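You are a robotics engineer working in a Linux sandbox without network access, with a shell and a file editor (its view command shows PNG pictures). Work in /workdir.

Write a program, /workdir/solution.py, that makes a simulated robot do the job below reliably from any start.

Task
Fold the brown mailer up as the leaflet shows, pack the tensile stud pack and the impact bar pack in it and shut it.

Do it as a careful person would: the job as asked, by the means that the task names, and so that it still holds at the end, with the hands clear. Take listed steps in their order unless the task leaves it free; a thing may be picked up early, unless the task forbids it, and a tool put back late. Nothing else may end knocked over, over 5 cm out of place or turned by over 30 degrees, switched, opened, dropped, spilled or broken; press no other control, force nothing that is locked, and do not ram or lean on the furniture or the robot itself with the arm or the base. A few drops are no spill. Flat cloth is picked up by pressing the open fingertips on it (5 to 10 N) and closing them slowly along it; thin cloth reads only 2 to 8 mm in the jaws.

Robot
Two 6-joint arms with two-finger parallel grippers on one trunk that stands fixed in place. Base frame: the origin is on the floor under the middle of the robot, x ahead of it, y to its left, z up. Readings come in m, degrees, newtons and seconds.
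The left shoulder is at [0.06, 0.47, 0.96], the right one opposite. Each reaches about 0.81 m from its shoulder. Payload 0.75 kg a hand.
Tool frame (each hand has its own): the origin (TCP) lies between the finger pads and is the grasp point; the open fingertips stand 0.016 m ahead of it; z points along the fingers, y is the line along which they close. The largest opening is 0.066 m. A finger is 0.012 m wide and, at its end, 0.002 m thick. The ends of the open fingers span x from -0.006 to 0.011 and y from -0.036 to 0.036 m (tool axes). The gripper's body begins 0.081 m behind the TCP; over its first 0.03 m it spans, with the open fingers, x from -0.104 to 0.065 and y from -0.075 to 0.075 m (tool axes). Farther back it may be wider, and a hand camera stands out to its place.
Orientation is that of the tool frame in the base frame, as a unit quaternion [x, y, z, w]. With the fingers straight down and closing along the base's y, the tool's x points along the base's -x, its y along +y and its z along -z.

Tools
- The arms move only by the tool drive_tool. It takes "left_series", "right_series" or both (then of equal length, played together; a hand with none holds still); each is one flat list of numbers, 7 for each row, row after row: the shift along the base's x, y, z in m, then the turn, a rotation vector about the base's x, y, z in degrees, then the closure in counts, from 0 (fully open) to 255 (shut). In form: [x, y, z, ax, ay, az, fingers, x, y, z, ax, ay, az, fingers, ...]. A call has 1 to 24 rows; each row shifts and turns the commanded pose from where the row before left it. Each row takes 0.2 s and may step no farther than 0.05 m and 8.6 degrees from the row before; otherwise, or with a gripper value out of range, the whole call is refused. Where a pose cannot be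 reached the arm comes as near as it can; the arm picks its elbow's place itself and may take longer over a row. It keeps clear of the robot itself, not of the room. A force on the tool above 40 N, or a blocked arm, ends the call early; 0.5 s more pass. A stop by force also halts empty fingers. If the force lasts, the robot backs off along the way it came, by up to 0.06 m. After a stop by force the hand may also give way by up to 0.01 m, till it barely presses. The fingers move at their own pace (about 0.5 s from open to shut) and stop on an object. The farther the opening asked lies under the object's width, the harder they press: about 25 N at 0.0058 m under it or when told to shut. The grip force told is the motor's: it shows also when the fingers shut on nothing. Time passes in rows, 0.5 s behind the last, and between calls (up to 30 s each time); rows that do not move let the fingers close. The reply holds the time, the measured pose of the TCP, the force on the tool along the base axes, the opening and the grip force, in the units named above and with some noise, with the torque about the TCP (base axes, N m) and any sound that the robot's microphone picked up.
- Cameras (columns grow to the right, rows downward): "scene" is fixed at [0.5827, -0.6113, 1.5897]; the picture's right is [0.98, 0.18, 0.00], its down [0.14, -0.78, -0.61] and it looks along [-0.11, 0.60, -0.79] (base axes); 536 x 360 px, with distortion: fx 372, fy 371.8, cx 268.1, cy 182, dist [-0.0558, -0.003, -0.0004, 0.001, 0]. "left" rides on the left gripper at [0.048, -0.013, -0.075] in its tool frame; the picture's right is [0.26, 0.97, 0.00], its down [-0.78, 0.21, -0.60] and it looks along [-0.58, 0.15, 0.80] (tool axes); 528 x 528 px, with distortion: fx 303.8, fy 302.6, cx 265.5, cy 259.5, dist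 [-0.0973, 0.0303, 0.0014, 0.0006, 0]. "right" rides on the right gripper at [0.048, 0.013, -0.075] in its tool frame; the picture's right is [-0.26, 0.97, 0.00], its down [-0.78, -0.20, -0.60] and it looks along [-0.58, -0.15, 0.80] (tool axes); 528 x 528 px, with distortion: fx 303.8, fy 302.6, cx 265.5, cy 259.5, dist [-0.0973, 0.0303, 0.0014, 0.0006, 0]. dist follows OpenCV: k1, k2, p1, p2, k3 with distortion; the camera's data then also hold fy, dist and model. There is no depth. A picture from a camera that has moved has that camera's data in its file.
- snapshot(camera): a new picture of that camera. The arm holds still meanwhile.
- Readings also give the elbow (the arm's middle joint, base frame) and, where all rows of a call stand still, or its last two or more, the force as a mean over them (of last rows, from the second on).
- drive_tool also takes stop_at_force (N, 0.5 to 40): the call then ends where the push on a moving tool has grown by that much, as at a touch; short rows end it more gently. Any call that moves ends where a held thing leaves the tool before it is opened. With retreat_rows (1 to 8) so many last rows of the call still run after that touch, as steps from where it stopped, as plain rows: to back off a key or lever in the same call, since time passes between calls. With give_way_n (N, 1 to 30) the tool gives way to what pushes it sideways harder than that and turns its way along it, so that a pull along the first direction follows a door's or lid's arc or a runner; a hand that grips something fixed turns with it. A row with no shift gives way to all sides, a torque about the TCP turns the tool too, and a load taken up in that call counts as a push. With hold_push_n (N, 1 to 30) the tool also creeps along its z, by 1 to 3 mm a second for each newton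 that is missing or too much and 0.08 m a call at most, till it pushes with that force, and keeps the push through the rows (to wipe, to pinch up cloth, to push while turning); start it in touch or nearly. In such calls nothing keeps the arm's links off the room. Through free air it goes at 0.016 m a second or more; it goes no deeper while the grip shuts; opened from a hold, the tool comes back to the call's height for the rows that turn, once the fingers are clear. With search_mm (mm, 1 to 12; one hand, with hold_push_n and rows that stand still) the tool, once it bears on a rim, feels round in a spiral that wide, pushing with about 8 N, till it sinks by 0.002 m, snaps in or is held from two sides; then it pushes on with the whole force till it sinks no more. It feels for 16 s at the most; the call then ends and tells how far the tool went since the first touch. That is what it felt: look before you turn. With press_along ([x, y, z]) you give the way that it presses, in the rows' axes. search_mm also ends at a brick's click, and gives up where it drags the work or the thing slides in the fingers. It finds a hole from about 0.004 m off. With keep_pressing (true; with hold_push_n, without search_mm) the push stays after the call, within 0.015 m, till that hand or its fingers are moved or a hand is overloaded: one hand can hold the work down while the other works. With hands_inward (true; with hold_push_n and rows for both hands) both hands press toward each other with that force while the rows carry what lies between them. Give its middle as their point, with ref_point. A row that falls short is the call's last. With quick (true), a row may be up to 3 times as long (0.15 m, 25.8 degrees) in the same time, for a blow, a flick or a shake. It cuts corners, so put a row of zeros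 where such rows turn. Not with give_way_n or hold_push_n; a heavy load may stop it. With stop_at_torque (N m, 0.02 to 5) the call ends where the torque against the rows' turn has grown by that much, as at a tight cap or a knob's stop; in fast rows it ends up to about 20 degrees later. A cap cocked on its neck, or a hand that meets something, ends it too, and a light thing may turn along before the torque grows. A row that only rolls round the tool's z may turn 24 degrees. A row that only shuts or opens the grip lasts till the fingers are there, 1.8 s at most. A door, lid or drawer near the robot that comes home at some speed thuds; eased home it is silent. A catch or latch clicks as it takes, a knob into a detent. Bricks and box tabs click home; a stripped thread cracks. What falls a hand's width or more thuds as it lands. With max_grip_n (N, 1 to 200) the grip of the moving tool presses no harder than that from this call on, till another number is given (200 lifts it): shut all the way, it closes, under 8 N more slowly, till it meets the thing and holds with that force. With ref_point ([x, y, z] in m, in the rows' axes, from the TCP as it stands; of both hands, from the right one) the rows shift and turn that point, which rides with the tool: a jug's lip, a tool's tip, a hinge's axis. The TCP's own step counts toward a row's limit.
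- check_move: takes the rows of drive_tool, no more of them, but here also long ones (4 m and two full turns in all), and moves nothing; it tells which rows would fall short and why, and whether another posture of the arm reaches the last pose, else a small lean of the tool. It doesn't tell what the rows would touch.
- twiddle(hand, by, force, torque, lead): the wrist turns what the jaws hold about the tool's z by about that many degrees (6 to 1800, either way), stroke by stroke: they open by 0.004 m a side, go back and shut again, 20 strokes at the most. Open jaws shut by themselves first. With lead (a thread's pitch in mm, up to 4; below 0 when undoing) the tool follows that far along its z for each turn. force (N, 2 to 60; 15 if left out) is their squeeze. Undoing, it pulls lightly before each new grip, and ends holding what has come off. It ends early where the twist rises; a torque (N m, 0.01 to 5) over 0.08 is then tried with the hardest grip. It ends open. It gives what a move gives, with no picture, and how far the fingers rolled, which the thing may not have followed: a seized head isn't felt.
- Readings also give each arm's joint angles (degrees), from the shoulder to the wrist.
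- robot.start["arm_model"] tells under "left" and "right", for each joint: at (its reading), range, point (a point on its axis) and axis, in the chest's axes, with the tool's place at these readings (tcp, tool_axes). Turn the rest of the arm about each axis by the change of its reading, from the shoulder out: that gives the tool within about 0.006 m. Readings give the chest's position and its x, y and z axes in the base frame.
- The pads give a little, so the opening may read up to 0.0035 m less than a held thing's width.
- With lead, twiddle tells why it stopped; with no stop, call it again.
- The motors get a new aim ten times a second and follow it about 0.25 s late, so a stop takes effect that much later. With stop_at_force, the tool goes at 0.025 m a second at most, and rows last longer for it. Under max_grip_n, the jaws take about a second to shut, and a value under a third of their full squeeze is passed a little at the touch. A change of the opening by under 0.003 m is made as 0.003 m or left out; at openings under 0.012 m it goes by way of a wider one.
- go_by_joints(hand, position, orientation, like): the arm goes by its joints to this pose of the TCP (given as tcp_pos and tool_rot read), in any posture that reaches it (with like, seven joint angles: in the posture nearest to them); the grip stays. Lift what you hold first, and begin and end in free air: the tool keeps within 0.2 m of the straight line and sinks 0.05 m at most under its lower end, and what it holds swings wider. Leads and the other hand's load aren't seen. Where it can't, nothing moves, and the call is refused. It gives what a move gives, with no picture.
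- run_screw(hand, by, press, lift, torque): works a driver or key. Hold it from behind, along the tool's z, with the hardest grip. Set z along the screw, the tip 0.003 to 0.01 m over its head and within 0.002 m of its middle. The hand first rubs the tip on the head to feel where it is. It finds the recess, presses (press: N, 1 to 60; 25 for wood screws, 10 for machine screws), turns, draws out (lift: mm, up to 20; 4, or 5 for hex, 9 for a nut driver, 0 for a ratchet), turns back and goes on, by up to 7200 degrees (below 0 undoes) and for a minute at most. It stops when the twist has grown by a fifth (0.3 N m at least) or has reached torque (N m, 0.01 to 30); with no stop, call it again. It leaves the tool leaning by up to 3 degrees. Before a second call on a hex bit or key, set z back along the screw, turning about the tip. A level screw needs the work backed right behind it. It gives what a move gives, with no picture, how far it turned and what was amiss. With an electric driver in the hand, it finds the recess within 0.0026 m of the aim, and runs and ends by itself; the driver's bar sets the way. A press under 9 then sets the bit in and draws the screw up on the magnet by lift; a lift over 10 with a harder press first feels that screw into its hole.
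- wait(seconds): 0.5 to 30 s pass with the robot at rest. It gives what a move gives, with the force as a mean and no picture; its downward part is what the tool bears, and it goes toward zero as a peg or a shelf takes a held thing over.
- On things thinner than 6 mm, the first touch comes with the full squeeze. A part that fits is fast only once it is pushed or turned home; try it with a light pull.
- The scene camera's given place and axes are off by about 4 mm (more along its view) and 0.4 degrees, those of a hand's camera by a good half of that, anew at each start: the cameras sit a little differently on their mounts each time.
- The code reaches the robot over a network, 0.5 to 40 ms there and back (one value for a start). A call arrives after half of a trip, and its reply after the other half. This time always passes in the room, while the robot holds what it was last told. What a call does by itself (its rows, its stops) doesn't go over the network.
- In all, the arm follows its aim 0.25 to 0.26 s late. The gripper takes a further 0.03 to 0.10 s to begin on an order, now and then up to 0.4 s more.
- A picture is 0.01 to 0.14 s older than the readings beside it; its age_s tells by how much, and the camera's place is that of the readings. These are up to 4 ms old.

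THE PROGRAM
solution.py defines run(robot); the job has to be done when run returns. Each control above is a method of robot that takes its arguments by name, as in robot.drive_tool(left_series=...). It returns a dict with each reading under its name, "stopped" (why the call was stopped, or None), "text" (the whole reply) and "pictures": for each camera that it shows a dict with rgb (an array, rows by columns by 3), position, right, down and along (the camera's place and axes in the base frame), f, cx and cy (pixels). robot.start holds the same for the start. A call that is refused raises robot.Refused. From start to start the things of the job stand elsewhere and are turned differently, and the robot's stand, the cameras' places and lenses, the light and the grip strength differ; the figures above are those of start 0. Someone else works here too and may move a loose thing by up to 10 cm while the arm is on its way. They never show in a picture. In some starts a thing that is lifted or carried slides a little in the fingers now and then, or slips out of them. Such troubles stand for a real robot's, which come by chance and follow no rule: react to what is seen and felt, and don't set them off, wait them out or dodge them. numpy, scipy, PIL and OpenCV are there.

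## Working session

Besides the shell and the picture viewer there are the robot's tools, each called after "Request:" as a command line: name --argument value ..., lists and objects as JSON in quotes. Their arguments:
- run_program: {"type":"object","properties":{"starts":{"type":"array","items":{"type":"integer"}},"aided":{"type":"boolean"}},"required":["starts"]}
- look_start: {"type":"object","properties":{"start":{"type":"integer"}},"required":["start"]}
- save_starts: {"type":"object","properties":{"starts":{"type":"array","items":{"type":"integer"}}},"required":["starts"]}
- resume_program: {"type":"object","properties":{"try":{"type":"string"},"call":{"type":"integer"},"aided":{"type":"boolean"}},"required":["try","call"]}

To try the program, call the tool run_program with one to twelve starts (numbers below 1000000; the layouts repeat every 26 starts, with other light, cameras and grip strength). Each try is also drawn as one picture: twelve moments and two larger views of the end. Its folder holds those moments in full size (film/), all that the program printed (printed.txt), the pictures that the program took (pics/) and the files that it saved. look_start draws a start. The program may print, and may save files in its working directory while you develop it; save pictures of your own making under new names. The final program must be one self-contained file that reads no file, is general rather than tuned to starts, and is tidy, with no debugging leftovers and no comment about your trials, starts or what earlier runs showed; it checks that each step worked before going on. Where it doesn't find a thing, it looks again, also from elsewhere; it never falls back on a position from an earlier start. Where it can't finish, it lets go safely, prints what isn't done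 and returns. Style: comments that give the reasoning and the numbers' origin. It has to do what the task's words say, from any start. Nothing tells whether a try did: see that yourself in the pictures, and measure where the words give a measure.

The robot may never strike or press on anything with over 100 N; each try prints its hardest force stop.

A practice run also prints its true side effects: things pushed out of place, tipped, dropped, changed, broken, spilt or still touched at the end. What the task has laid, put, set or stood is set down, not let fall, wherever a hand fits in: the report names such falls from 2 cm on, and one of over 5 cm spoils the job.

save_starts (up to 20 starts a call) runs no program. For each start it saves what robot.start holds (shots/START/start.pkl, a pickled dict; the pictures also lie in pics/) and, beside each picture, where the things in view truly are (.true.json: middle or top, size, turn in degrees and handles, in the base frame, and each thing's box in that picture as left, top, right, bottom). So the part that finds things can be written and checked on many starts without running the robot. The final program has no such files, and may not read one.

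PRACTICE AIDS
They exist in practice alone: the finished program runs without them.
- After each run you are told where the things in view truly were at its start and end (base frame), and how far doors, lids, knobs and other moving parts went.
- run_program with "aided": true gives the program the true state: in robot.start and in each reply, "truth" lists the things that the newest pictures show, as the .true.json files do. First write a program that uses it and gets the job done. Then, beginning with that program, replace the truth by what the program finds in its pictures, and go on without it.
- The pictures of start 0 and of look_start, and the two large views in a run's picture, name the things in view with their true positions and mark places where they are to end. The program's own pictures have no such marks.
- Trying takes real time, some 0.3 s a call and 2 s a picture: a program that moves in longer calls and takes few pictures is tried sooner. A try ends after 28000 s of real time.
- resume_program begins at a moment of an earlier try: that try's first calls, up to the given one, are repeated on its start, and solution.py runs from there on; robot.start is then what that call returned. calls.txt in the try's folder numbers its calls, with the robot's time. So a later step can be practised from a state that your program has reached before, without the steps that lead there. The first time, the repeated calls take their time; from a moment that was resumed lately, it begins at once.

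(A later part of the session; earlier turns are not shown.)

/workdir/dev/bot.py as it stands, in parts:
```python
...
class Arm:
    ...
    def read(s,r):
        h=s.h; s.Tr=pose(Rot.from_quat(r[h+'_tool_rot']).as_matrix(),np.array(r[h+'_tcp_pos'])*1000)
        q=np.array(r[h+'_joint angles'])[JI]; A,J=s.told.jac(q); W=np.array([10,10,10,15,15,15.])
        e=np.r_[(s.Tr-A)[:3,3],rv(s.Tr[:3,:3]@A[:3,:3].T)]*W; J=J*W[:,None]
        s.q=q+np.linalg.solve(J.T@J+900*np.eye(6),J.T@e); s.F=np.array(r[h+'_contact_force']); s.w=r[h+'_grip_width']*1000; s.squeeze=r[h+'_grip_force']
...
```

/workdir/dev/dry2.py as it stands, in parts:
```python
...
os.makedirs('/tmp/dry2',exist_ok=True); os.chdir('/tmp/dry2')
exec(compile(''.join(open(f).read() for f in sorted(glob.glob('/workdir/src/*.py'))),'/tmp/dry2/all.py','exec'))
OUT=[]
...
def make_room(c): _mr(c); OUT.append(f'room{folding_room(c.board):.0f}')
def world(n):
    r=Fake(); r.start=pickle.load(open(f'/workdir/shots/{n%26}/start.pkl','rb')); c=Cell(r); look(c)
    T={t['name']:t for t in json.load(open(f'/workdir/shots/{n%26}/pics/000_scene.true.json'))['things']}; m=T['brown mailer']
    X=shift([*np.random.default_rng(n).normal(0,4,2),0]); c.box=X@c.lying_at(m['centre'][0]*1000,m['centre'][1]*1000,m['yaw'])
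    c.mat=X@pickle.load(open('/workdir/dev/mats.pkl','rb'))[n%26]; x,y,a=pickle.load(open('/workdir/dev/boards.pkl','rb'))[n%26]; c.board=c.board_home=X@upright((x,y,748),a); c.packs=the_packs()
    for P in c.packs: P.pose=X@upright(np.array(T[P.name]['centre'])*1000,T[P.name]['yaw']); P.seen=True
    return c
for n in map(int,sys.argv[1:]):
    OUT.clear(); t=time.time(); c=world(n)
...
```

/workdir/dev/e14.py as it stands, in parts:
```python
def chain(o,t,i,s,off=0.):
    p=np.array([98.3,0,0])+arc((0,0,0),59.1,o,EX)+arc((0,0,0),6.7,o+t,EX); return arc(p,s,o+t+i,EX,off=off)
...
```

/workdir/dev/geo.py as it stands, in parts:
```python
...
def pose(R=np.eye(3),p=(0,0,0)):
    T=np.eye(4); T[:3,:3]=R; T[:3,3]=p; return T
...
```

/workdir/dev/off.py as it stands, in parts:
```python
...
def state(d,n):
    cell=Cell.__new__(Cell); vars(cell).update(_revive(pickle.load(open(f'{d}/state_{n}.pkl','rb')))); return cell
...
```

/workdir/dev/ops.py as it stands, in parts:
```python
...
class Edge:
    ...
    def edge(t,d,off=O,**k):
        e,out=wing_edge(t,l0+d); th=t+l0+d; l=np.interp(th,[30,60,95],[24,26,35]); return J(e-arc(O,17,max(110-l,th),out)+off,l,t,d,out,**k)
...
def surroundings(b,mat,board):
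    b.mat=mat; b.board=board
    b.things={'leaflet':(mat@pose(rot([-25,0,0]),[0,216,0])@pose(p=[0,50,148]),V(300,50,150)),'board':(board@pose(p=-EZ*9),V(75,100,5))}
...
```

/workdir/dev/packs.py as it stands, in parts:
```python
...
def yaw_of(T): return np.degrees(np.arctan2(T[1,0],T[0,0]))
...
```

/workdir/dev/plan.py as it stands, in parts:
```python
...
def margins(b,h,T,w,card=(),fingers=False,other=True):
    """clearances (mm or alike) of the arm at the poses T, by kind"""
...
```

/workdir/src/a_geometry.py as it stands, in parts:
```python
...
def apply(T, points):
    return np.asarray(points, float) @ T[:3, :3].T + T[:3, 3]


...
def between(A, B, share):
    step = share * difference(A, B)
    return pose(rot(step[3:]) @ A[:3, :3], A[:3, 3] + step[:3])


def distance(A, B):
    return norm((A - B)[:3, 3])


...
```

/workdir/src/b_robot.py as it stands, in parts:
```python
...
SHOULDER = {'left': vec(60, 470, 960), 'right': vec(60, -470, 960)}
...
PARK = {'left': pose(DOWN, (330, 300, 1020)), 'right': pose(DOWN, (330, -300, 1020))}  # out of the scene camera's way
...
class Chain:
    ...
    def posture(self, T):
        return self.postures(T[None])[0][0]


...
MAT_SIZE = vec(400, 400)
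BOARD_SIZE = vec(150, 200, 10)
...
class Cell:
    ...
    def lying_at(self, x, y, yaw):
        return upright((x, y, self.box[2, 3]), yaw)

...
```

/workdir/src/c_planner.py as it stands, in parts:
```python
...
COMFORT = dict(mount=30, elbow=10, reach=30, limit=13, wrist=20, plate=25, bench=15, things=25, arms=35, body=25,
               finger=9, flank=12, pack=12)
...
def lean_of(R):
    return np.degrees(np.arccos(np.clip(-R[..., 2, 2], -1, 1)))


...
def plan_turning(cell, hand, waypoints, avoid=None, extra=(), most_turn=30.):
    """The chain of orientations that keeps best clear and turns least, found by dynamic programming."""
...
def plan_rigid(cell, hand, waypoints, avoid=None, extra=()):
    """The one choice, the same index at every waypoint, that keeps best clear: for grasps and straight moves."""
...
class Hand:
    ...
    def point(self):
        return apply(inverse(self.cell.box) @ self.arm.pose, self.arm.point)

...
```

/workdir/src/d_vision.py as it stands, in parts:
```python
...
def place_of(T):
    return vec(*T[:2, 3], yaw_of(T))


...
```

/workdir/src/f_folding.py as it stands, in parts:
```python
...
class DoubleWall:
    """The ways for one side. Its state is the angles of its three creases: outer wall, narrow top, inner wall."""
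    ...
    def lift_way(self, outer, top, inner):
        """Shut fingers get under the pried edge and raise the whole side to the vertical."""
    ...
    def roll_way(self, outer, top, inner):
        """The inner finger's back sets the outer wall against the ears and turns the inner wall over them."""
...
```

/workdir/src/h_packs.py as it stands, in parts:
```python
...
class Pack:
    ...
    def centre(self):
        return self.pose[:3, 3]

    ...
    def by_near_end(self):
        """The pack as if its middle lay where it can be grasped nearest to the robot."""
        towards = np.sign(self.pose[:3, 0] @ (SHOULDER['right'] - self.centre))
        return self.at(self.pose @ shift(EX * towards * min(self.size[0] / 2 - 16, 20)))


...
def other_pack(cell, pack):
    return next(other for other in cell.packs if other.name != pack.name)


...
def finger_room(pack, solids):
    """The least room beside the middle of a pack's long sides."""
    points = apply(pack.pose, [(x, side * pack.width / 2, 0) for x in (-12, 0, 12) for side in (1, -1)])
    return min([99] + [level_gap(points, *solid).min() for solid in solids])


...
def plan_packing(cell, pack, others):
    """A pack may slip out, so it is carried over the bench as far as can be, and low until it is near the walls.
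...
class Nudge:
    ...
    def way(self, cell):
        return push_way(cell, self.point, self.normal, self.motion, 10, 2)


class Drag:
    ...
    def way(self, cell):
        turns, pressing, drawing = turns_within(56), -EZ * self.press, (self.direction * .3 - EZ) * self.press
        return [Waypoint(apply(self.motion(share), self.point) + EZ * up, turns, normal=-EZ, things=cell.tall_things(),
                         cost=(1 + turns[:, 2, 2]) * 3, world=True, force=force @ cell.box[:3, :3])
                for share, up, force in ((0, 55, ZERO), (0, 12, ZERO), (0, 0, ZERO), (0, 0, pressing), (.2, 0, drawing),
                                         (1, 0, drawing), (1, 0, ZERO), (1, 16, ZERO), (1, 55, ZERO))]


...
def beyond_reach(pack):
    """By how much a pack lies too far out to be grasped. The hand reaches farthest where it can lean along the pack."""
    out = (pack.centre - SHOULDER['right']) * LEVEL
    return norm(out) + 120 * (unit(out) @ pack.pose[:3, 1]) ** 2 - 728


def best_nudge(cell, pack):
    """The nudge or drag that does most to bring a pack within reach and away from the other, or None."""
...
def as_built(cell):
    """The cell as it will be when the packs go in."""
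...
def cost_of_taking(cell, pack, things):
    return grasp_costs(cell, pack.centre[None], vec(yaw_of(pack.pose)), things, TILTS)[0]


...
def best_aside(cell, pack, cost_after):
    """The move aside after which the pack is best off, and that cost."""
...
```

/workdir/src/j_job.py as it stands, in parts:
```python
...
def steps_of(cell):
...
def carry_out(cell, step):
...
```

```bash
cd /workdir && python - <<'E'
p='dev/dry2.py'; s=open(p).read()
s=s.replace("def world(n):","""RNG=np.random.default_rng(0)
def noisy(f):
    def g(c,target):
        a=c.box; f(c,target); x,y,w=place_of(between(a,c.box,RNG.uniform(.8,1)))+RNG.normal(0,(2,2,.7)); c.box=c.lying_at(x,y,w); OUT.append(f'>({x:.0f},{y:.0f},{w:.0f})')
    return g
slide_blank=noisy(slide_blank); tow_mailer=noisy(tow_mailer)
_pos=position
def position(c,stage,sh):
    n=len(OUT); _pos(c,stage,sh)
    if len(OUT)>n: OUT.append(f'[{stage}]')
def world(n):""")
open(p,'w').write(s)
E
(OMP_NUM_THREADS=1 python dev/dry2.py 18 0 1 2 3 4 5 6 7 8 9 10 11 > /tmp/dA.txt 2>&1 &) ; (OMP_NUM_THREADS=1 python dev/dry2.py 24 12 13 14 15 16 17 19 20 21 22 23 25 > /tmp/dB.txt 2>&1 &); sleep 570; cat /tmp/dA.txt /tmp/dB.txt
```

```text
18 ok 94 room1 aside-i1 in-i7 aside-t1 in-t33 >(245,91,-50) [loosen] >(342,203,-65) [front] >(333,122,-91) >(354,64,-91) [sides] roll_side:69 in-t26 in-i6
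0 ok 69 in-t30 aside-i13 in-i7 >(344,48,-65) [loosen] >(364,44,-82) >(365,43,-86) [sides] roll_side:69 in-t22 in-i6
1 ok 94 aside-t1 in-t29 drag-i3 aside-i3 in-i7 >(287,134,-47) [loosen] >(336,135,-59) >(344,137,-61) [front] >(366,65,-87) [sides] roll_side:71 in-t26 in-i7
2 ok 77 in-t33 nudge-i18 aside-i13 in-i4 >(317,81,-58) [loosen] >(343,85,-62) [front] >(366,53,-85) [sides] roll_side:71 in-t27 in-i16
3 ok 100 aside-t15 in-t32 nudge-i53 aside-i3 in-i12 >(338,154,-43) [loosen] >(342,176,-60) >(344,178,-61) [front] >(340,123,-86) [sides] roll_side:175 roll_side:185 >(361,66,-83) [close] in-t27 in-i8
4 ok 78 in-i5 aside-t14 aside-t1 in-t30 >(347,15,-41) [loosen] >(362,23,-50) [front] >(366,35,-83) [sides] in-t26 in-i15
24 ok 113 room17 aside-i8 in-i18 nudge-t63 aside-t9 in-t31 >(286,218,-37) >(286,170,-57) [loosen] >(337,182,-65) >(344,182,-66) [front] >(364,69,-89) [sides] roll_side:72 in-t26 in-i18
12 ok 81 in-i9 aside-t6 in-t28 >(334,80,-60) >(344,83,-66) [front] >(364,55,-85) [sides] roll_side:72 in-t21 in-i7
13 ok 99 room26 in-i7 aside-t0 in-t44 >(270,60,-56) >(265,57,-53) [loosen] >(341,104,-61) >(344,108,-60) [front] >(347,106,-82) >(366,63,-86) [sides] roll_side:72 in-t31 in-i6
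14 ok 80 aside-i4 in-i8 aside-t3 in-t41 >(365,100,-46) [front] >(354,73,-85) [sides] roll_side:63 roll_side:77 in-t29 in-i7
15 ok 79 in-t28 in-i12 >(360,83,-42) >(360,85,-45) [front] >(363,62,-86) [sides] roll_side:72 in-t22 in-i10
16 ok 98 room-1 aside-t2 in-t33 nudge-i21 aside-i2 in-i10 >(277,145,-37) [loosen] >(337,162,-60) >(346,166,-61) [front] >(348,115,-88) [sides] roll_side:169 roll_side:178 >(363,66,-85) [close] in-t26 in-i8
```

```bash
cd /workdir; ps aux | grep dry2 | head; cat /tmp/dA.txt /tmp/dB.txt; git status 2>/dev/null | head -2; diff -r old/src13 src | head -150
```

```text
agent     7138  0.0  0.0   4320  2632 ?        S    18:39   0:00 grep dry2
18 ok 94 room1 aside-i1 in-i7 aside-t1 in-t33 >(245,91,-50) [loosen] >(342,203,-65) [front] >(333,122,-91) >(354,64,-91) [sides] roll_side:69 in-t26 in-i6
0 ok 69 in-t30 aside-i13 in-i7 >(344,48,-65) [loosen] >(364,44,-82) >(365,43,-86) [sides] roll_side:69 in-t22 in-i6
1 ok 94 aside-t1 in-t29 drag-i3 aside-i3 in-i7 >(287,134,-47) [loosen] >(336,135,-59) >(344,137,-61) [front] >(366,65,-87) [sides] roll_side:71 in-t26 in-i7
2 ok 77 in-t33 nudge-i18 aside-i13 in-i4 >(317,81,-58) [loosen] >(343,85,-62) [front] >(366,53,-85) [sides] roll_side:71 in-t27 in-i16
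3 ok 100 aside-t15 in-t32 nudge-i53 aside-i3 in-i12 >(338,154,-43) [loosen] >(342,176,-60) >(344,178,-61) [front] >(340,123,-86) [sides] roll_side:175 roll_side:185 >(361,66,-83) [close] in-t27 in-i8
4 ok 78 in-i5 aside-t14 aside-t1 in-t30 >(347,15,-41) [loosen] >(362,23,-50) [front] >(366,35,-83) [sides] in-t26 in-i15
5 ok 82 aside-i1 in-i8 aside-t16 in-t28 >(279,145,-41) [loosen] >(343,205,-65) [front] >(334,202,-71) >(366,61,-86) [sides] roll_side:71 in-t22 in-i11
6 ok 86 aside-i3 in-i8 aside-t11 in-t28 >(325,94,-51) [loosen] >(344,112,-61) [front] >(364,59,-85) [sides] roll_side:72 in-t22 in-i8
7 ok 78 in-t42 aside-i8 in-i8 >(345,185,-60) [front] >(337,175,-67) >(363,65,-85) [sides] roll_side:73 in-t38 in-i7
8 ok 86 in-t28 nudge-i26 in-i14 >(303,54,-26) [loosen] >(360,55,-43) [front] >(384,33,-80) >(386,35,-85) [sides] in-t20 in-i13
9 ok 74 in-i15 aside-t38 in-t36 >(364,31,-46) [front] >(367,34,-81) >(364,35,-87) [sides] roll_side:67 in-t29 in-i19
10 ok 82 in-t31 aside-i14 in-i4 >(359,54,-41) >(364,64,-46) [front] >(375,46,-86) [sides] roll_side:67 in-t22 in-i4
24 ok 113 room17 aside-i8 in-i18 nudge-t63 aside-t9 in-t31 >(286,218,-37) >(286,170,-57) [loosen] >(337,182,-65) >(344,182,-66) [front] >(364,69,-89) [sides] roll_side:72 in-t26 in-i18
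12 ok 81 in-i9 aside-t6 in-t28 >(334,80,-60) >(344,83,-66) [front] >(364,55,-85) [sides] roll_side:72 in-t21 in-i7
13 ok 99 room26 in-i7 aside-t0 in-t44 >(270,60,-56) >(265,57,-53) [loosen] >(341,104,-61) >(344,108,-60) [front] >(347,106,-82) >(366,63,-86) [sides] roll_side:72 in-t31 in-i6
14 ok 80 aside-i4 in-i8 aside-t3 in-t41 >(365,100,-46) [front] >(354,73,-85) [sides] roll_side:63 roll_side:77 in-t29 in-i7
15 ok 79 in-t28 in-i12 >(360,83,-42) >(360,85,-45) [front] >(363,62,-86) [sides] roll_side:72 in-t22 in-i10
16 ok 98 room-1 aside-t2 in-t33 nudge-i21 aside-i2 in-i10 >(277,145,-37) [loosen] >(337,162,-60) >(346,166,-61) [front] >(348,115,-88) [sides] roll_side:169 roll_side:178 >(363,66,-85) [close] in-t26 in-i8
17 ok 71 aside-i3 in-i15 aside-t12 in-t43 >(344,113,-67) [loosen] >(366,67,-86) [sides] roll_side:72 in-t33 in-i14
19 ok 75 in-t29 in-i13 >(293,55,-42) [loosen] >(351,54,-53) [front] >(365,47,-85) [sides] fold_ears:69 roll_side:70 in-t19 in-i11
20 ok 71 in-t39 nudge-i8 aside-i12 in-i11 >(356,127,-52) [front] >(357,66,-91) [sides] roll_side:68 in-t27 in-i15
21 ok 68 aside-i4 in-i11 aside-t16 in-t33 >(344,53,-62) [loosen] >(361,53,-84) [sides] roll_side:73 in-t24 in-i9
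22 ok 77 in-i14 nudge-t48 nudge-t73 aside-t14 in-t31 >(366,71,-43) [front] >(359,52,-80) >(365,55,-85) [sides] fold_ears:62 roll_side:72 in-t22 in-i11
23 ok 76 in-t32 aside-i6 in-i7 >(363,70,-45) [front] >(367,56,-81) >(364,55,-87) [sides] roll_side:70 in-t22 in-i6
diff -r old/src13/g_placing.py src/g_placing.py
95,96c95,99
<     cost = cost_of(places) + (outside(gaps, 20) / 8) ** 2 + BLOCKED * (gaps < 5) + 2 + apart(places, here) / 150
<     staying = cost_of(here[None])[0] + (outside(gap_here, 12) / 8) ** 2 * (cell.angles['back'] > 60)
---
>     def effort(*way):
>         return sum(2 + apart(a, b) / 150 for a, b in zip(way, way[1:]))
> 
>     cost = cost_of(places) + (outside(gaps, 20) / 8) ** 2 + BLOCKED * (gaps < 5)
>     best, least_cost = [], cost_of(here[None])[0] + (outside(gap_here, 12) / 8) ** 2 * (cell.angles['back'] > 60)
98,99c101,103
<     for i in np.argsort(cost)[:300]:
<         if cost[i] >= staying:
---
>     for i in np.argsort(cost + effort(here, places))[:300]:
>         way = [places[i]]
>         if cost[i] + effort(here, *way) >= least_cost:
101,106c105,114
<         if passes(here, places[i][None])[0]:
<             return [cell.lying_at(*places[i])]
<         via = stopovers[passes(stopovers, places[i])]
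<         if len(via):
<             return [cell.lying_at(*via[(apart(via, here) + apart(via, places[i])).argmin()]), cell.lying_at(*places[i])]
<     return []
---
>         # The grid is too coarse to judge a way under 25 mm, and a move isn't exact enough to make one under 10 mm.
>         if apart(here, places[i]) > 25 and not passes(here, places[i][None])[0]:
>             via = stopovers[passes(stopovers, places[i])]
>             if not len(via):
>                 continue
>             stopover = via[effort(here, via, places[i]).argmin()]
>             way = [stopover] * int(apart(here, stopover) > 10) + way
>         if cost[i] + effort(here, *way) < least_cost:
>             best, least_cost = way, cost[i] + effort(here, *way)
>     return [cell.lying_at(*place) for place in best]
diff -r old/src13/h_packs.py src/h_packs.py
7c7
< LEANS = np.arange(-50, 51, 5)  # of the hand along a pack
---
> LEANS, TILTS = np.arange(-50, 51, 5), (-8, -4, 0, 4, 8)  # of the hand, along a pack and across it
162a163,168
> def lid_giving_way(cell):
>     """A lid that leans back less than the usual 20 degrees yields to a gripper that works in the box."""
>     lid = cell.angles['lid']
>     return dict(lid=np.clip(70 - cell.angles['back'], lid - 10, lid))
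> 
> 
166c172
<     choices = vec(*[(lean, tilt, flip, swing + half_turn) for lean in LEANS for tilt in (-8, -4, 0, 4, 8)
---
>     choices = vec(*[(lean, tilt, flip, swing + half_turn) for lean in LEANS for tilt in TILTS
183,185c189,191
<     way += [at(point, spin(EZ, swings * share) @ holding) for point, share in zip(path, SWUNG)]
<     return way + [at(place + EZ * 8, setting), at(place, setting, pack.width + 7),
<                   at(place + EZ * 24, setting, pack.width + 7)]
---
>     way += [at(point, spin(EZ, swings * share) @ holding) for point, share in zip(path[:-1], SWUNG)]
>     return way + [at(point, setting, pack.width + wider, angles=lid_giving_way(cell))
>                   for point, wider in ((path[-1], 0), (place + EZ * 8, 0), (place, 7), (place + EZ * 24, 7))]
201c207,208
<     """A pack may slip out, so it is carried over the bench as far as can be, and low until it is near the walls."""
---
>     """A pack may slip out, so it is carried over the bench as far as can be, and low until it is near the walls.
>     The way leads round the lid's right wing, by a point beside the mailer."""
203c210
<     for via in ((190, -20), (190, 30), (150, 20), (110, 10)):
---
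>     for via in ((190, -20), (190, 30), (150, 20), (110, 10), (250, 50)):
214c221
<         if route.cost > 3 * BLOCKED:  # no other path will mend that
---
>         if route.cost > 3 * BLOCKED and cost_of_taking(cell, pack, ()).min() > BLOCKED:  # no other path will mend that
432a440,443
> def cost_of_taking(cell, pack, things):
>     return grasp_costs(cell, pack.centre[None], vec(yaw_of(pack.pose)), things, TILTS)[0]
> 
> 
486c497
<     here = grasp_costs(cell, held.centre[None], vec(yaw_of(held.pose)), mailer_solids(cell), (-8, -4, 0, 4, 8))[0]
---
>     here = cost_of_taking(cell, held, mailer_solids(cell))
548c559,560
<     way = [Waypoint((x, *point), turns, 44, normal=EY, cost=(turns[:, 0, 2] * 20) ** 2, things=cell.tall_things())
---
>     way = [Waypoint((x, *point), turns, 44, normal=EY, cost=(turns[:, 0, 2] * 20) ** 2, things=cell.tall_things(),
>                     angles=lid_giving_way(cell))
```

```bash
cd /workdir && sed -n 440,680p src/f_folding.py; grep -h -B1 "===== fold the right ears" runs/11[356]_*/log.txt | grep look | cut -c1-50
```

```text
        stations += Hand(ahead, side.hand).plan(ear_way(ahead, side, name), avoid=())
        ahead.angles = ahead.angles_with({name: 90})
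    hold_down(hand.other, [(-side.sign * x, 0, (x - 30) / 30) for x in (30, 50, 70)], hand.room_for(stations), 12)
    for name in ears:
        route = hand.plan(ear_way(cell, side, name))
        hand.arrive(route[:3])
        hand.follow(route[3:-3], 60)
        hand.trace(route[-3:], 4, 40)
        cell.wait(20)
        cell.angles[name] = 88
        hand.follow(route[-2:-7:-1], 70, loaded=False)
        hand.leave()
        if name == ears[-1]:
            hand.other.leave()
        look(cell, {PANELS[name].parent: (60, 94), name: (-20, 110, 3)}, [hand.name] if cell.holder else HANDS)


# ----------------------------------------------------------------------------------------------------------------------
# Leaflet, steps 4 and 5: a side's outer wall goes up, and its inner wall is rolled over the ears till the tabs click
# ----------------------------------------------------------------------------------------------------------------------

class DoubleWall:
    """The ways for one side. Its state is the angles of its three creases: outer wall, narrow top, inner wall."""

    def __init__(self, side):
        self.side, self.out, self.hinge = side, side.out, side.out * BASE_X
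        self.edge = Edge((side.sign * SIDE_END, 0), side.out, (side.sign * TOP_X, 0), 51, 2.2, 9, side.walls)

    def state(self, cell):
        return [cell.angles[name] for name in self.side.walls]

    def on_inner_wall(self, outer, top, inner, along=SIDE_END - INNER_X):
        crease = arc(self.hinge, WALL_HEIGHT, outer, self.out) + arc(ZERO, INNER_X - TOP_X, outer + top, self.out)
        return arc(crease, along, outer + top + inner, self.out, SKIN)

    def under_edge(self, state, lean, depth):
        """Where the fingertip is when the free edge rests `depth` up the finger."""
        return self.on_inner_wall(*state) - arc(ZERO, depth, max(110 - lean, sum(state)), self.out)

    def at(self, point, lean, opening=0, face=-2, force=ZERO):
        return jaws(point, self.out, lean, opening, face, False, force=force, ignore=self.side.walls + self.side.ears)

    def lift_way(self, outer, top, inner):
        """Shut fingers get under the pried edge and raise the whole side to the vertical."""
        point, out = self.under_edge((outer, top, inner), 35, 15), self.out
        point[2] = max(point[2], 1)
        way = [self.at(point + out * 8 + EZ * 70, 35), self.at(point + out * 8, 35),
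               self.at(point, 35, force=-out * 1.5)]
        for angle, lean, depth in ((12, 38, 15), (27, 42, 16), (45, 44, 18), (60, 42, 20), (75, 38, 22), (90, 34, 24)):
            state = angle, top + 8, inner + 8  # the creases give elastically
            way.append(self.at(self.under_edge(state, lean, depth), lean, force=arc(ZERO, 1.4, sum(state) + 90, out)))
        return way

    def roll_way(self, outer, top, inner):
        """The inner finger's back sets the outer wall against the ears and turns the inner wall over them."""
        out = self.out
        point = self.under_edge((outer, top, inner), 38, 38) + arc(ZERO, 15, outer + top + inner - 90, out)
        way = [self.at(point + arc(ZERO, 70, 62, out), 38), self.at(point, 38)]
        for angle, lean, opening in ((outer + 8, 38, 0), ((outer + 96) / 2, 36, 0), (88, 34, 10)):
            state = min(angle, max(outer + 8, 190 - top - inner)), top + 6, inner + 6
            way.append(self.at(self.under_edge(state, lean, 39), lean, opening,
                               force=arc(ZERO, 2, sum(state) + 113, out)))
        for angle, lean, opening in ((18, 32, 18), (35, 28, 26), (55, 24, 34), (72, 20, 38)):
            state = 92, min(max(angle, top + 6), 106 - inner), inner + 12
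            way.append(self.at(self.on_inner_wall(*state, 18), lean, opening,
                               force=arc(ZERO, 4.5, sum(state) + 90 + max(60 - state[1], 0) / 2, out)))
        return way + self.descent()

    def reroll_way(self, outer, *_):
        """A wall that has sprung open is still curled, so the outer finger only has to set it upright."""
        def behind(angle, gap=0):
            return arc(self.hinge, 50, angle, self.out, SKIN + gap)

        way = [self.at(behind(outer, 7) + arc(ZERO, back, 56, self.out), 38, 54, .5) for back in (70, 0)]
        for angle, lean, opening, force in ((62, 36, 52, 1.5), (76, 28, 46, 2), (91, 20, 36, 3)):
            way.append(self.at(behind(max(angle, outer + 5)), lean, opening, .5,
                               arc(ZERO, force, angle + 90, self.out)))
        return way + self.descent()

    def descent(self):
        """The jaws go down astride the wall, and the inner finger takes the inner wall along."""
        return [self.at(self.out * x + EZ * z, lean, 36, -.1, -EZ * force)
                for x, z, lean, force in ((72, 46, 14, 4), (69, 35, 8, 3), (67, 23, 3, 2), (66, 12, 0, 0))]


def brace_way(side, states):
    """Open fingers lie across the sloping corners of a side's two ears. A state gives the angles of the front and the
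    back wall, the height above the corners and the force."""
    choices = [(lean, flip) for lean in (48, 54, 60) for flip in (1, -1)]
    turns = np.array([frame(-side.out * sin(lean) - EZ * cos(lean), EY * flip) for lean, flip in choices])
    tips = [(14.3, 0, 0) if R[2, 0] < 0 else (-7.2, 0, 0) for R in turns]  # the fingers' lower flank

    def at(front, back, height, force):
        a, b = [arc(side.out * EAR_X + out * BASE_Y, 48.8, angle, out, -44)
                for out, angle in ((-EY, front), (EY, back))]
        slope = np.degrees(np.arctan2((b - a)[2], (b - a)[1]))
        return Waypoint((a + b) / 2 + EZ * height, rot(EX * slope) @ turns, min(OPEN, norm(b - a) - 16), tips,
                        cost=[((lean - 54) / 6) ** 2 for lean, _ in choices], ignore=side.ears, force=-EZ * force)

    return [at(*state) for state in states]


def brace(cell, side):
    """Holds the front and back wall by this side's ears. They have to stand at 85 to 90 degrees, or the inner wall of
    the other side can't pass between them."""
    def walls():
        return vec(cell.angles['front'], cell.angles['back'])

    hand, goal = Hand(cell, side.hand), 87.3
    states = [(*walls(), height, force) for height, force in ((70, 0), (9, 0), (0, 4), (0, 10))]
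    route = hand.plan(brace_way(side, states + [(goal, goal, 0, 10)]), rigid=True)
    hand.arrive(route[:2])
    hand.follow(route[2:4], 12, hold=2)
    for _ in range(4):
        look(cell, hands=[hand.other.name], move=False, doubts=dict(front=3., back=3.))
        error = abs(walls() - goal).max()
        if error < 1.5:
            return
        states = [(*angles, 0, 10) for angles in np.linspace(walls(), goal, int(error / 3) + 2)]
        now, *ahead = [Station(cell, waypoint, route[0].index) for waypoint in brace_way(side, states)]
        seat, wider = inverse(now.pose) @ hand.arm.goal, hand.arm.goal_opening - now.opening
        hand.move(*[Goal(s.pose @ seat, s.force, np.clip(s.opening + wider, 0, OPEN)) for s in ahead], speed=12, hold=3)
        cell.angles.update(front=goal, back=goal)


UPRIGHT_WALLS = dict(back=(70, 94), front=(70, 94))


def clicked(cell):
    return cell.clicks >= 2 * len(cell.latched) + 2  # two tabs a side


def roll_side(cell, side):
    hand, wall, first = Hand(cell, side.hand), DoubleWall(side), not cell.latched
    if not first or cell.angles[side.outer] < 28:
        prying = hand.plan(wall.edge.way(), rigid=True, avoid=())
        later = hand.plan(wall.lift_way(0, 2, 16), avoid=())
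        if not first:  # the other side keeps the walls square, so holding the base is enough for the roll too
            later += hand.plan(wall.roll_way(42, 3, 18), avoid=())
        hold_down(hand.other, [(-side.sign * x, 0, x / 30) for x in (0, 25, 50, 65)], hand.room_for(prying + later), 18)

    def pry_side():
        pry(hand, prying, wall.edge)
        cell.angles.update({side.top: 2, side.inner: 14})
        look(cell, {side.inner: (-2, 34)}, [hand.name])

    def lift_side():
        lifting = hand.plan(wall.lift_way(*wall.state(cell)))
        hand.arrive(lifting[:2])
        hand.follow(lifting[2:])
        cell.angles[side.outer] = 42
        hand.follow(lifting[-2:-6:-1], 60, loaded=False)
        hand.leave(side.out * 30 + EZ * 60)
        look(cell, {side.outer: (0, 60), side.inner: (0, 40)}, [hand.name], focus=('front', 'back') * first)

    repeat_until(lambda: wall.on_inner_wall(*wall.state(cell))[2] > 8, pry_side, 5, 'the side stays flat')
    repeat_until(lambda: cell.angles[side.outer] >= 28, lift_side, 2, 'the outer wall stays flat')
    if first:
        if cell.holder:
            hand.other.leave()
        brace(cell, LEFT if side is RIGHT else RIGHT)
    state = wall.state(cell)
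    route = hand.plan((wall.reroll_way if sum(state[1:]) > 70 else wall.roll_way)(*state))
    hand.arrive(route[:2])
    hand.follow(route[2:-5], 35, turn=15)
    hand.follow(route[-5:-4], 25, turn=15)
    if not first:
        attempt(hand.other.leave)  # it stands where the inner wall comes down
    hand.follow(route[-4:], 25, turn=15)
    cell.angles.update(side.rolled)
    squeeze_side(cell, side, braced=first)


def squeeze_side(cell, side, braced=False):
    """The jaws are astride the double wall, which is 9 mm thick when shut. They squeeze its foot till the tabs reach
    their slots; where that doesn't click, they take hold of it and draw it down."""
    hand = Hand(cell, side.hand)
    cell.holder, hand.arm.point = None, TIP
    if braced:
        attempt(hand.other.to, hand.other.point + EZ * 4, ZERO, speed=20)
    hand.grip(4.5)
    for tries_left in (3, 2, 1, 0):
        hand.grip(15, 2)
        hand.to((*hand.point[:2], 18), speed=30)
        if clicked(cell) or not tries_left:
            break
        hand.grip(8)
        hand.to((*hand.point[:2], 3), speed=15, hold=1)
    hand.to(hand.aim + EZ * 6, opening=34)
    hand.leave((0, 0, 60))
    if braced:
        hand.other.leave((0, 0, 40))
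    look(cell, UPRIGHT_WALLS, slack=18, either=(side.rolled, side.sprung))


def press_tabs(cell, side):
    """Presses on the narrow top of a wall that stands but hasn't clicked."""
    hand, turns = Hand(cell, side.hand), turns_within(32)
    cost = (1 + turns[:, 2, 2]) * 60 + turns[:, 1, 0] ** 2 * 2
    for y, force in ((0, 12), (-30, 15), (30, 15)):
        if clicked(cell):
            break
        top = vec(side.sign * 94, y, WALL_HEIGHT + SKIN)
        route = hand.plan([Waypoint(top, turns, normal=-EZ, back=back, cost=cost, touch=CREASES * (back == 0))
                           for back in (45, 8, 0)], rigid=True)
        hand.arrive(route[:2])
        hand.follow(route[2:], 15)
        hand.to(route[2].point, -EZ * force, hold=3)
        hand.leave((0, 0, 30))
    look(cell, {**UPRIGHT_WALLS, 'lid': (-40, 10)}, either=(side.rolled,) + (side.sprung,) * (not clicked(cell)))


def latch_side(cell, side):
    if cell.angles[side.outer] < 80:
        roll_side(cell, side)
    else:
        hand, wall = Hand(cell, side.hand), DoubleWall(side)
        route = hand.plan([wall.at(side.out * 95 + EZ * z, 0, 38, 0) for z in (95, 60, 13)], rigid=True)
        hand.arrive(route[:2])
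        glance(cell, hand.other.name)
        hand.follow(route[2:], 30)
        squeeze_side(cell, side)
    need(cell.angles[side.outer] > 80, 'the side wall has sprung open')
    if not clicked(cell):
        press_tabs(cell, side)
    cell.tab_presses += 1
    # A wall that still stands after three rounds of this is latched, even if a click went unheard.
    if clicked(cell) or (cell.tab_presses > 2 and cell.angles[side.outer] > 80):
        cell.latched.add(side.hand)
        cell.clicks, cell.tab_presses = 2 * len(cell.latched), 0
        cell.angles.update(dict.fromkeys(side.ears, 90.))


  look 353 box [366.8  56.1 -84.7] front=83 back=8
  look 308 box [364.8  52.9 -86.2] front=82 back=8
  look 402 box [343.6 119.3 -85.4] front=82 back=7
  look 462 box [374.   54.8 -86.2] front=82 back=7
  look 331 box [363.9  42.8 -86. ] front=84 back=8
  look 426 box [363.8  56.8 -89.3] front=84 back=7
  look 350 box [364.9  65.3 -85.5] front=82 back=7
  look 405 box [354.   69.7 -85.6] front=83 back=8
  look 413 box [364.6  32.8 -85.9] front=82 back=8
  look 407 box [352.9  66.6 -89.6] front=83 back=7
  look 374 box [364.2  53.5 -85.3] front=82 back=7
  look 368 box [362.6  64.7 -86. ] front=82 back=7
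  look 351 box [364.7  45.6 -85.6] front=81 back=7
  look 335 box [375.7  35.2 -85. ] front=85 back=8
  look 317 box [365.4  53.7 -86.1] front=85 back=7
  look 465 box [362.7  63.  -86.3] front=83 back=7
  look 323 box [365.1  56.2 -85.7] front=83 back=8
  look 413 box [353.9  46.8 -89.7] front=81 back=7
  look 368 box [366.   57.8 -85.7] front=82 back=8
  look 317 box [384.2  55.  -85.4] front=81 back=7
  look 385 box [344.3 116.7 -89.4] front=82 back=7
  look 386 box [365.1  67.5 -85.7] front=82 back=7
  look 319 box [365.7  56.2 -86.1] front=84 back=8
  look 358 box [363.2  67.4 -89.6] front=80 back=7
  look 354 box [366.3  38.  -84.8] front=84 back=8
  look 337 box [365.2  56.5 -85.4] front=83 back=8
  look 363 box [363.8  51.  -85.9] front=84 back=8
  look 573 box [363.   66.  -89.1] front=85 back=7
  look 407 box [364.6  63.2 -85.9] front=83 back=7
  look 431 box [352.4  66.8 -85.9] front=84 back=7
  look 382 box [363.5  34.3 -86.1] front=83 back=7
  look 362 box [363.2  66.  -89.6] front=82 back=7
  look 362 box [343.1 115.6 -93.8] front=82 back=7
  look 423 box [344.3 114.5 -94.2] front=82 back=7
  look 719 box [343.9 116.8 -93.9] front=83 back=7
  look 777 box [345.2 113.2 -90. ] front=83 back=7
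```

```bash
cd /workdir && sleep 100; cat /tmp/dA.txt /tmp/dB.txt | grep "^11\|^25"; cat > /tmp/rp5.py <<'E'
exec(open('/workdir/dev/off.py').read())
d='/workdir/runs/116_start224'
ns=sorted(int(f.split('_')[-1][:-4]) for f in glob.glob(d+'/state_*.pkl')); print(ns)
for n in ns:
    c=state(d,n)
    if len(c.latched)==1: break
print(n,place_of(c.box),c.latched)
for h,a in c.arms.items(): a.q=a.q_goal=a.chain.posture(PARK[h])-a.offset; a.closure=0
def show(c,r,hand):
    for s in r:
        w=s.waypoint; near,card=w.surroundings(c,())
        f,q,_=margins(c,hand,s.pose[None],avoid=(),**near,**card)
        print('     ',s.point.round(),'lean',round(float(lean_of(s.R))),{k:round(float(v[0])) for k,v in f.items() if v[0]<COMFORT[k]*.6}, q[0].round())
for p in [(365,60,-86),(345,115,-86),(340,123,-86),(345,115,-90),(345,115,-94),(345,95,-86),(355,115,-86),(335,120,-90)]:
    c.box=c.lying_at(*p); out=[]
    for side in SIDES:
        w=DoubleWall(side)
        rs=[plan_rigid(c,side.hand,w.edge.way(),avoid=()),plan_turning(c,side.hand,w.lift_way(0,2,16),avoid=()),plan_turning(c,side.hand,w.roll_way(42,3,18),avoid=())]
        out.append((side.hand,[round(r.cost) for r in rs]))
        if p==(340,123,-86):
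            for r in rs:
                if r.cost>100: show(c,r,side.hand)
    print(p,out)
E
OMP_NUM_THREADS=1 python /tmp/rp5.py
```

```text
11 STOPPED pack the tensile stud pack: the tensile stud pack cannot be reached 81 in-i56 drag-t14 nudge-t57 in-t1706 FAIL(the tensile stud pack cannot be reached ['fetch', 'need']) in-t1706 FAIL(the tensile stud pack cannot be reached ['fetch', 'need']) >(347,67,-66) [loosen] >(375,57,-85) [sides] roll_side:69 in-t1687 FAIL(the tensile stud pack cannot be reached ['fetch', 'need']) in-t1687 FAIL(the tensile stud pack cannot be reached ['fetch', 'need']) >(396,32,-79) [close] in-t1776 FAIL(the tensile stud pack cannot be reached ['fetch', 'need']) >(356,64,-78) [close] in-t1636 FAIL(the tensile stud pack cannot be reached ['fetch', 'need']) >(405,64,-89) [close] in-t1793 FAIL(the tensile stud pack cannot be reached ['fetch', 'need'])
25 ok 74 aside-t23 in-t38 nudge-i75 aside-i4 in-i12 >(368,110,-53) [loosen] >(364,64,-90) [sides] roll_side:69 in-t32 in-i16
[85, 105, 136, 177, 209, 280, 328, 451, 498, 581, 652, 713, 773, 813, 861]
581 [353.35107925 145.48340005 -94.81688741] {'right'}
(365, 60, -86) [('left', [0, 2, 31]), ('right', [0, 2, 18])]
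(345, 115, -86) [('left', [5, 1, 40]), ('right', [0, 2, 15])]
(340, 123, -86) [('left', [5, 1, 42]), ('right', [0, 2, 14])]
(345, 115, -90) [('left', [4, 1, 35]), ('right', [0, 2, 17])]
(345, 115, -94) [('left', [4, 1, 31]), ('right', [0, 3, 19])]
(345, 95, -86) [('left', [1, 2, 39]), ('right', [0, 2, 17])]
(355, 115, -86) [('left', [4, 1, 37]), ('right', [0, 2, 14])]
(335, 120, -90) [('left', [4, 1, 38]), ('right', [0, 3, 17])]
```

```bash
cd /workdir && sed -e "s#/workdir/src/#/workdir/old/src13/#" dev/dry2.py > /tmp/dry_old.py && (ONLY=ready OMP_NUM_THREADS=1 python /tmp/dry_old.py 11 37 63 89 > /tmp/o1.txt 2>&1 &) ; ONLY=ready OMP_NUM_THREADS=1 python dev/dry2.py 11 37 63 89; sleep 5; echo; cat /tmp/o1.txt; for d in runs/113_start189 runs/116_start2*; do n=${d##*start}; if [ $((n%26)) = 11 ]; then echo $d; fi; done; ls -d runs/11*_start* | awk -F'start' '{ if ($2%26==11) print }'
```

```text
11 ok 10 in-i56 drag-t14 nudge-t57 in-t1706 FAIL(the tensile stud pack cannot be reached ['fetch', 'need']) in-t1706 FAIL(the tensile stud pack cannot be reached ['fetch', 'need'])
37 ok 9 in-i48 drag-t12 nudge-t53 in-t1704 FAIL(the tensile stud pack cannot be reached ['fetch', 'need']) in-t1704 FAIL(the tensile stud pack cannot be reached ['fetch', 'need'])
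63 ok 10 in-i61 drag-t16 nudge-t67 in-t1741 FAIL(the tensile stud pack cannot be reached ['fetch', 'need']) in-t1741 FAIL(the tensile stud pack cannot be reached ['fetch', 'need'])
89 ok 6 aside-i18 in-i35 nudge-t46 aside-t3 in-t33

11 ok 6 nudge-i3 in-i22 nudge-t72 aside-t17 in-t33
37 ok 6 nudge-i3 in-i15 nudge-t70 aside-t17 in-t33
63 ok 6 nudge-i3 in-i24 nudge-t81 aside-t23 in-t36
89 ok 6 aside-i18 in-i35 nudge-t46 aside-t3 in-t30
runs/112_start167
runs/115_start193
```

```bash
cd /workdir && python - <<'E'
s=open('/workdir/dev/dry2.py').read()
open('/workdir/dev/drylib.py','w').write(s[:s.index('for n in map(int,sys.argv[1:]):')])
E
cat > /tmp/rp6.py <<'E'
exec(open('/workdir/dev/drylib.py').read())
c=world(11)
def st(): print('   ',[(p.name[:3],p.centre[:2].round(),round(yaw_of(p.pose)),round(float(beyond_reach(p)))) for p in c.packs], 'room', [round(float(finger_room(p,[other_pack(c,p).solid]))) for p in c.packs])
print('box',place_of(c.box).round(),'board',place_of(c.board).round(),'mat',place_of(c.mat).round()); st()
_c2=choose_move
def choose_move(c,p):
    st(); m=_c2(c,p); print(OUT[-1]); return m
for s in steps_of(c)[:3]: carry_out(c,s)
ten,imp=c.packs
later=as_built(c)
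print('aside ten',best_aside(c,ten,lambda m: plan_packing(later,m,[imp]).cost))
print('taking', cost_of_taking(c,ten,()).min(), cost_of_taking(c,ten.by_near_end(),()).min())
print('nudge',best_nudge(c,ten) and best_nudge(c,ten).cost)
print('dist',distance(ten.pose,imp.pose), 'clearing', best_aside(c,imp,lambda m:0))
import cv2
im=np.full((700,700,3),255,np.uint8)
def px(p): return (int(350-p[1]*1.0-100),int(800-p[0]))
def rect(T,h,col):
    P=apply(T,[(sx*h[0],sy*h[1],0) for sx,sy in ((1,1),(1,-1),(-1,-1),(-1,1))]); cv2.polylines(im,[np.int32([px(p) for p in P])],True,col,2)
rect(c.board,BOARD_SIZE/2,(0,120,200)); rect(c.mat,MAT_SIZE/2,(0,150,0)); rect(ten.pose,ten.size/2,(0,200,0)); rect(imp.pose,imp.size/2,(200,0,0)); rect(c.box,(98,60),(0,0,0))
cv2.circle(im,px(SHOULDER['right']),728,(200,200,200),1)
cv2.imwrite('/tmp/m.png',im)
E
OMP_NUM_THREADS=1 python /tmp/rp6.py
```

```text
box [355. 151. -78.] board [607. -97. 112.] mat [398. 252. -45.]
    [('ten', array([649., -77.]), -69, 95), ('imp', array([ 559., -111.]), -69, -1)] room [51, 51]
    [('ten', array([649., -77.]), -69, 95), ('imp', array([ 559., -111.]), -69, -1)] room [51, 51]
in-i56
    [('ten', array([649., -77.]), -69, 95), ('imp', array([ 559., -111.]), -69, -1)] room [51, 51]
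drag-t14
    [('ten', array([628., -90.]), -69, 70), ('imp', array([ 559., -111.]), -69, -1)] room [27, 27]
nudge-t57
    [('ten', array([ 641., -130.]), -76, 56), ('imp', array([ 559., -111.]), -69, -1)] room [26, 28]
in-t1706
    [('ten', array([ 641., -130.]), -76, 56), ('imp', array([ 559., -111.]), -69, -1)] room [26, 28]
in-t1706
aside ten (inf, None)
taking 999.0 999.0
nudge None
dist 84.23827097445277 clearing (inf, None)
```

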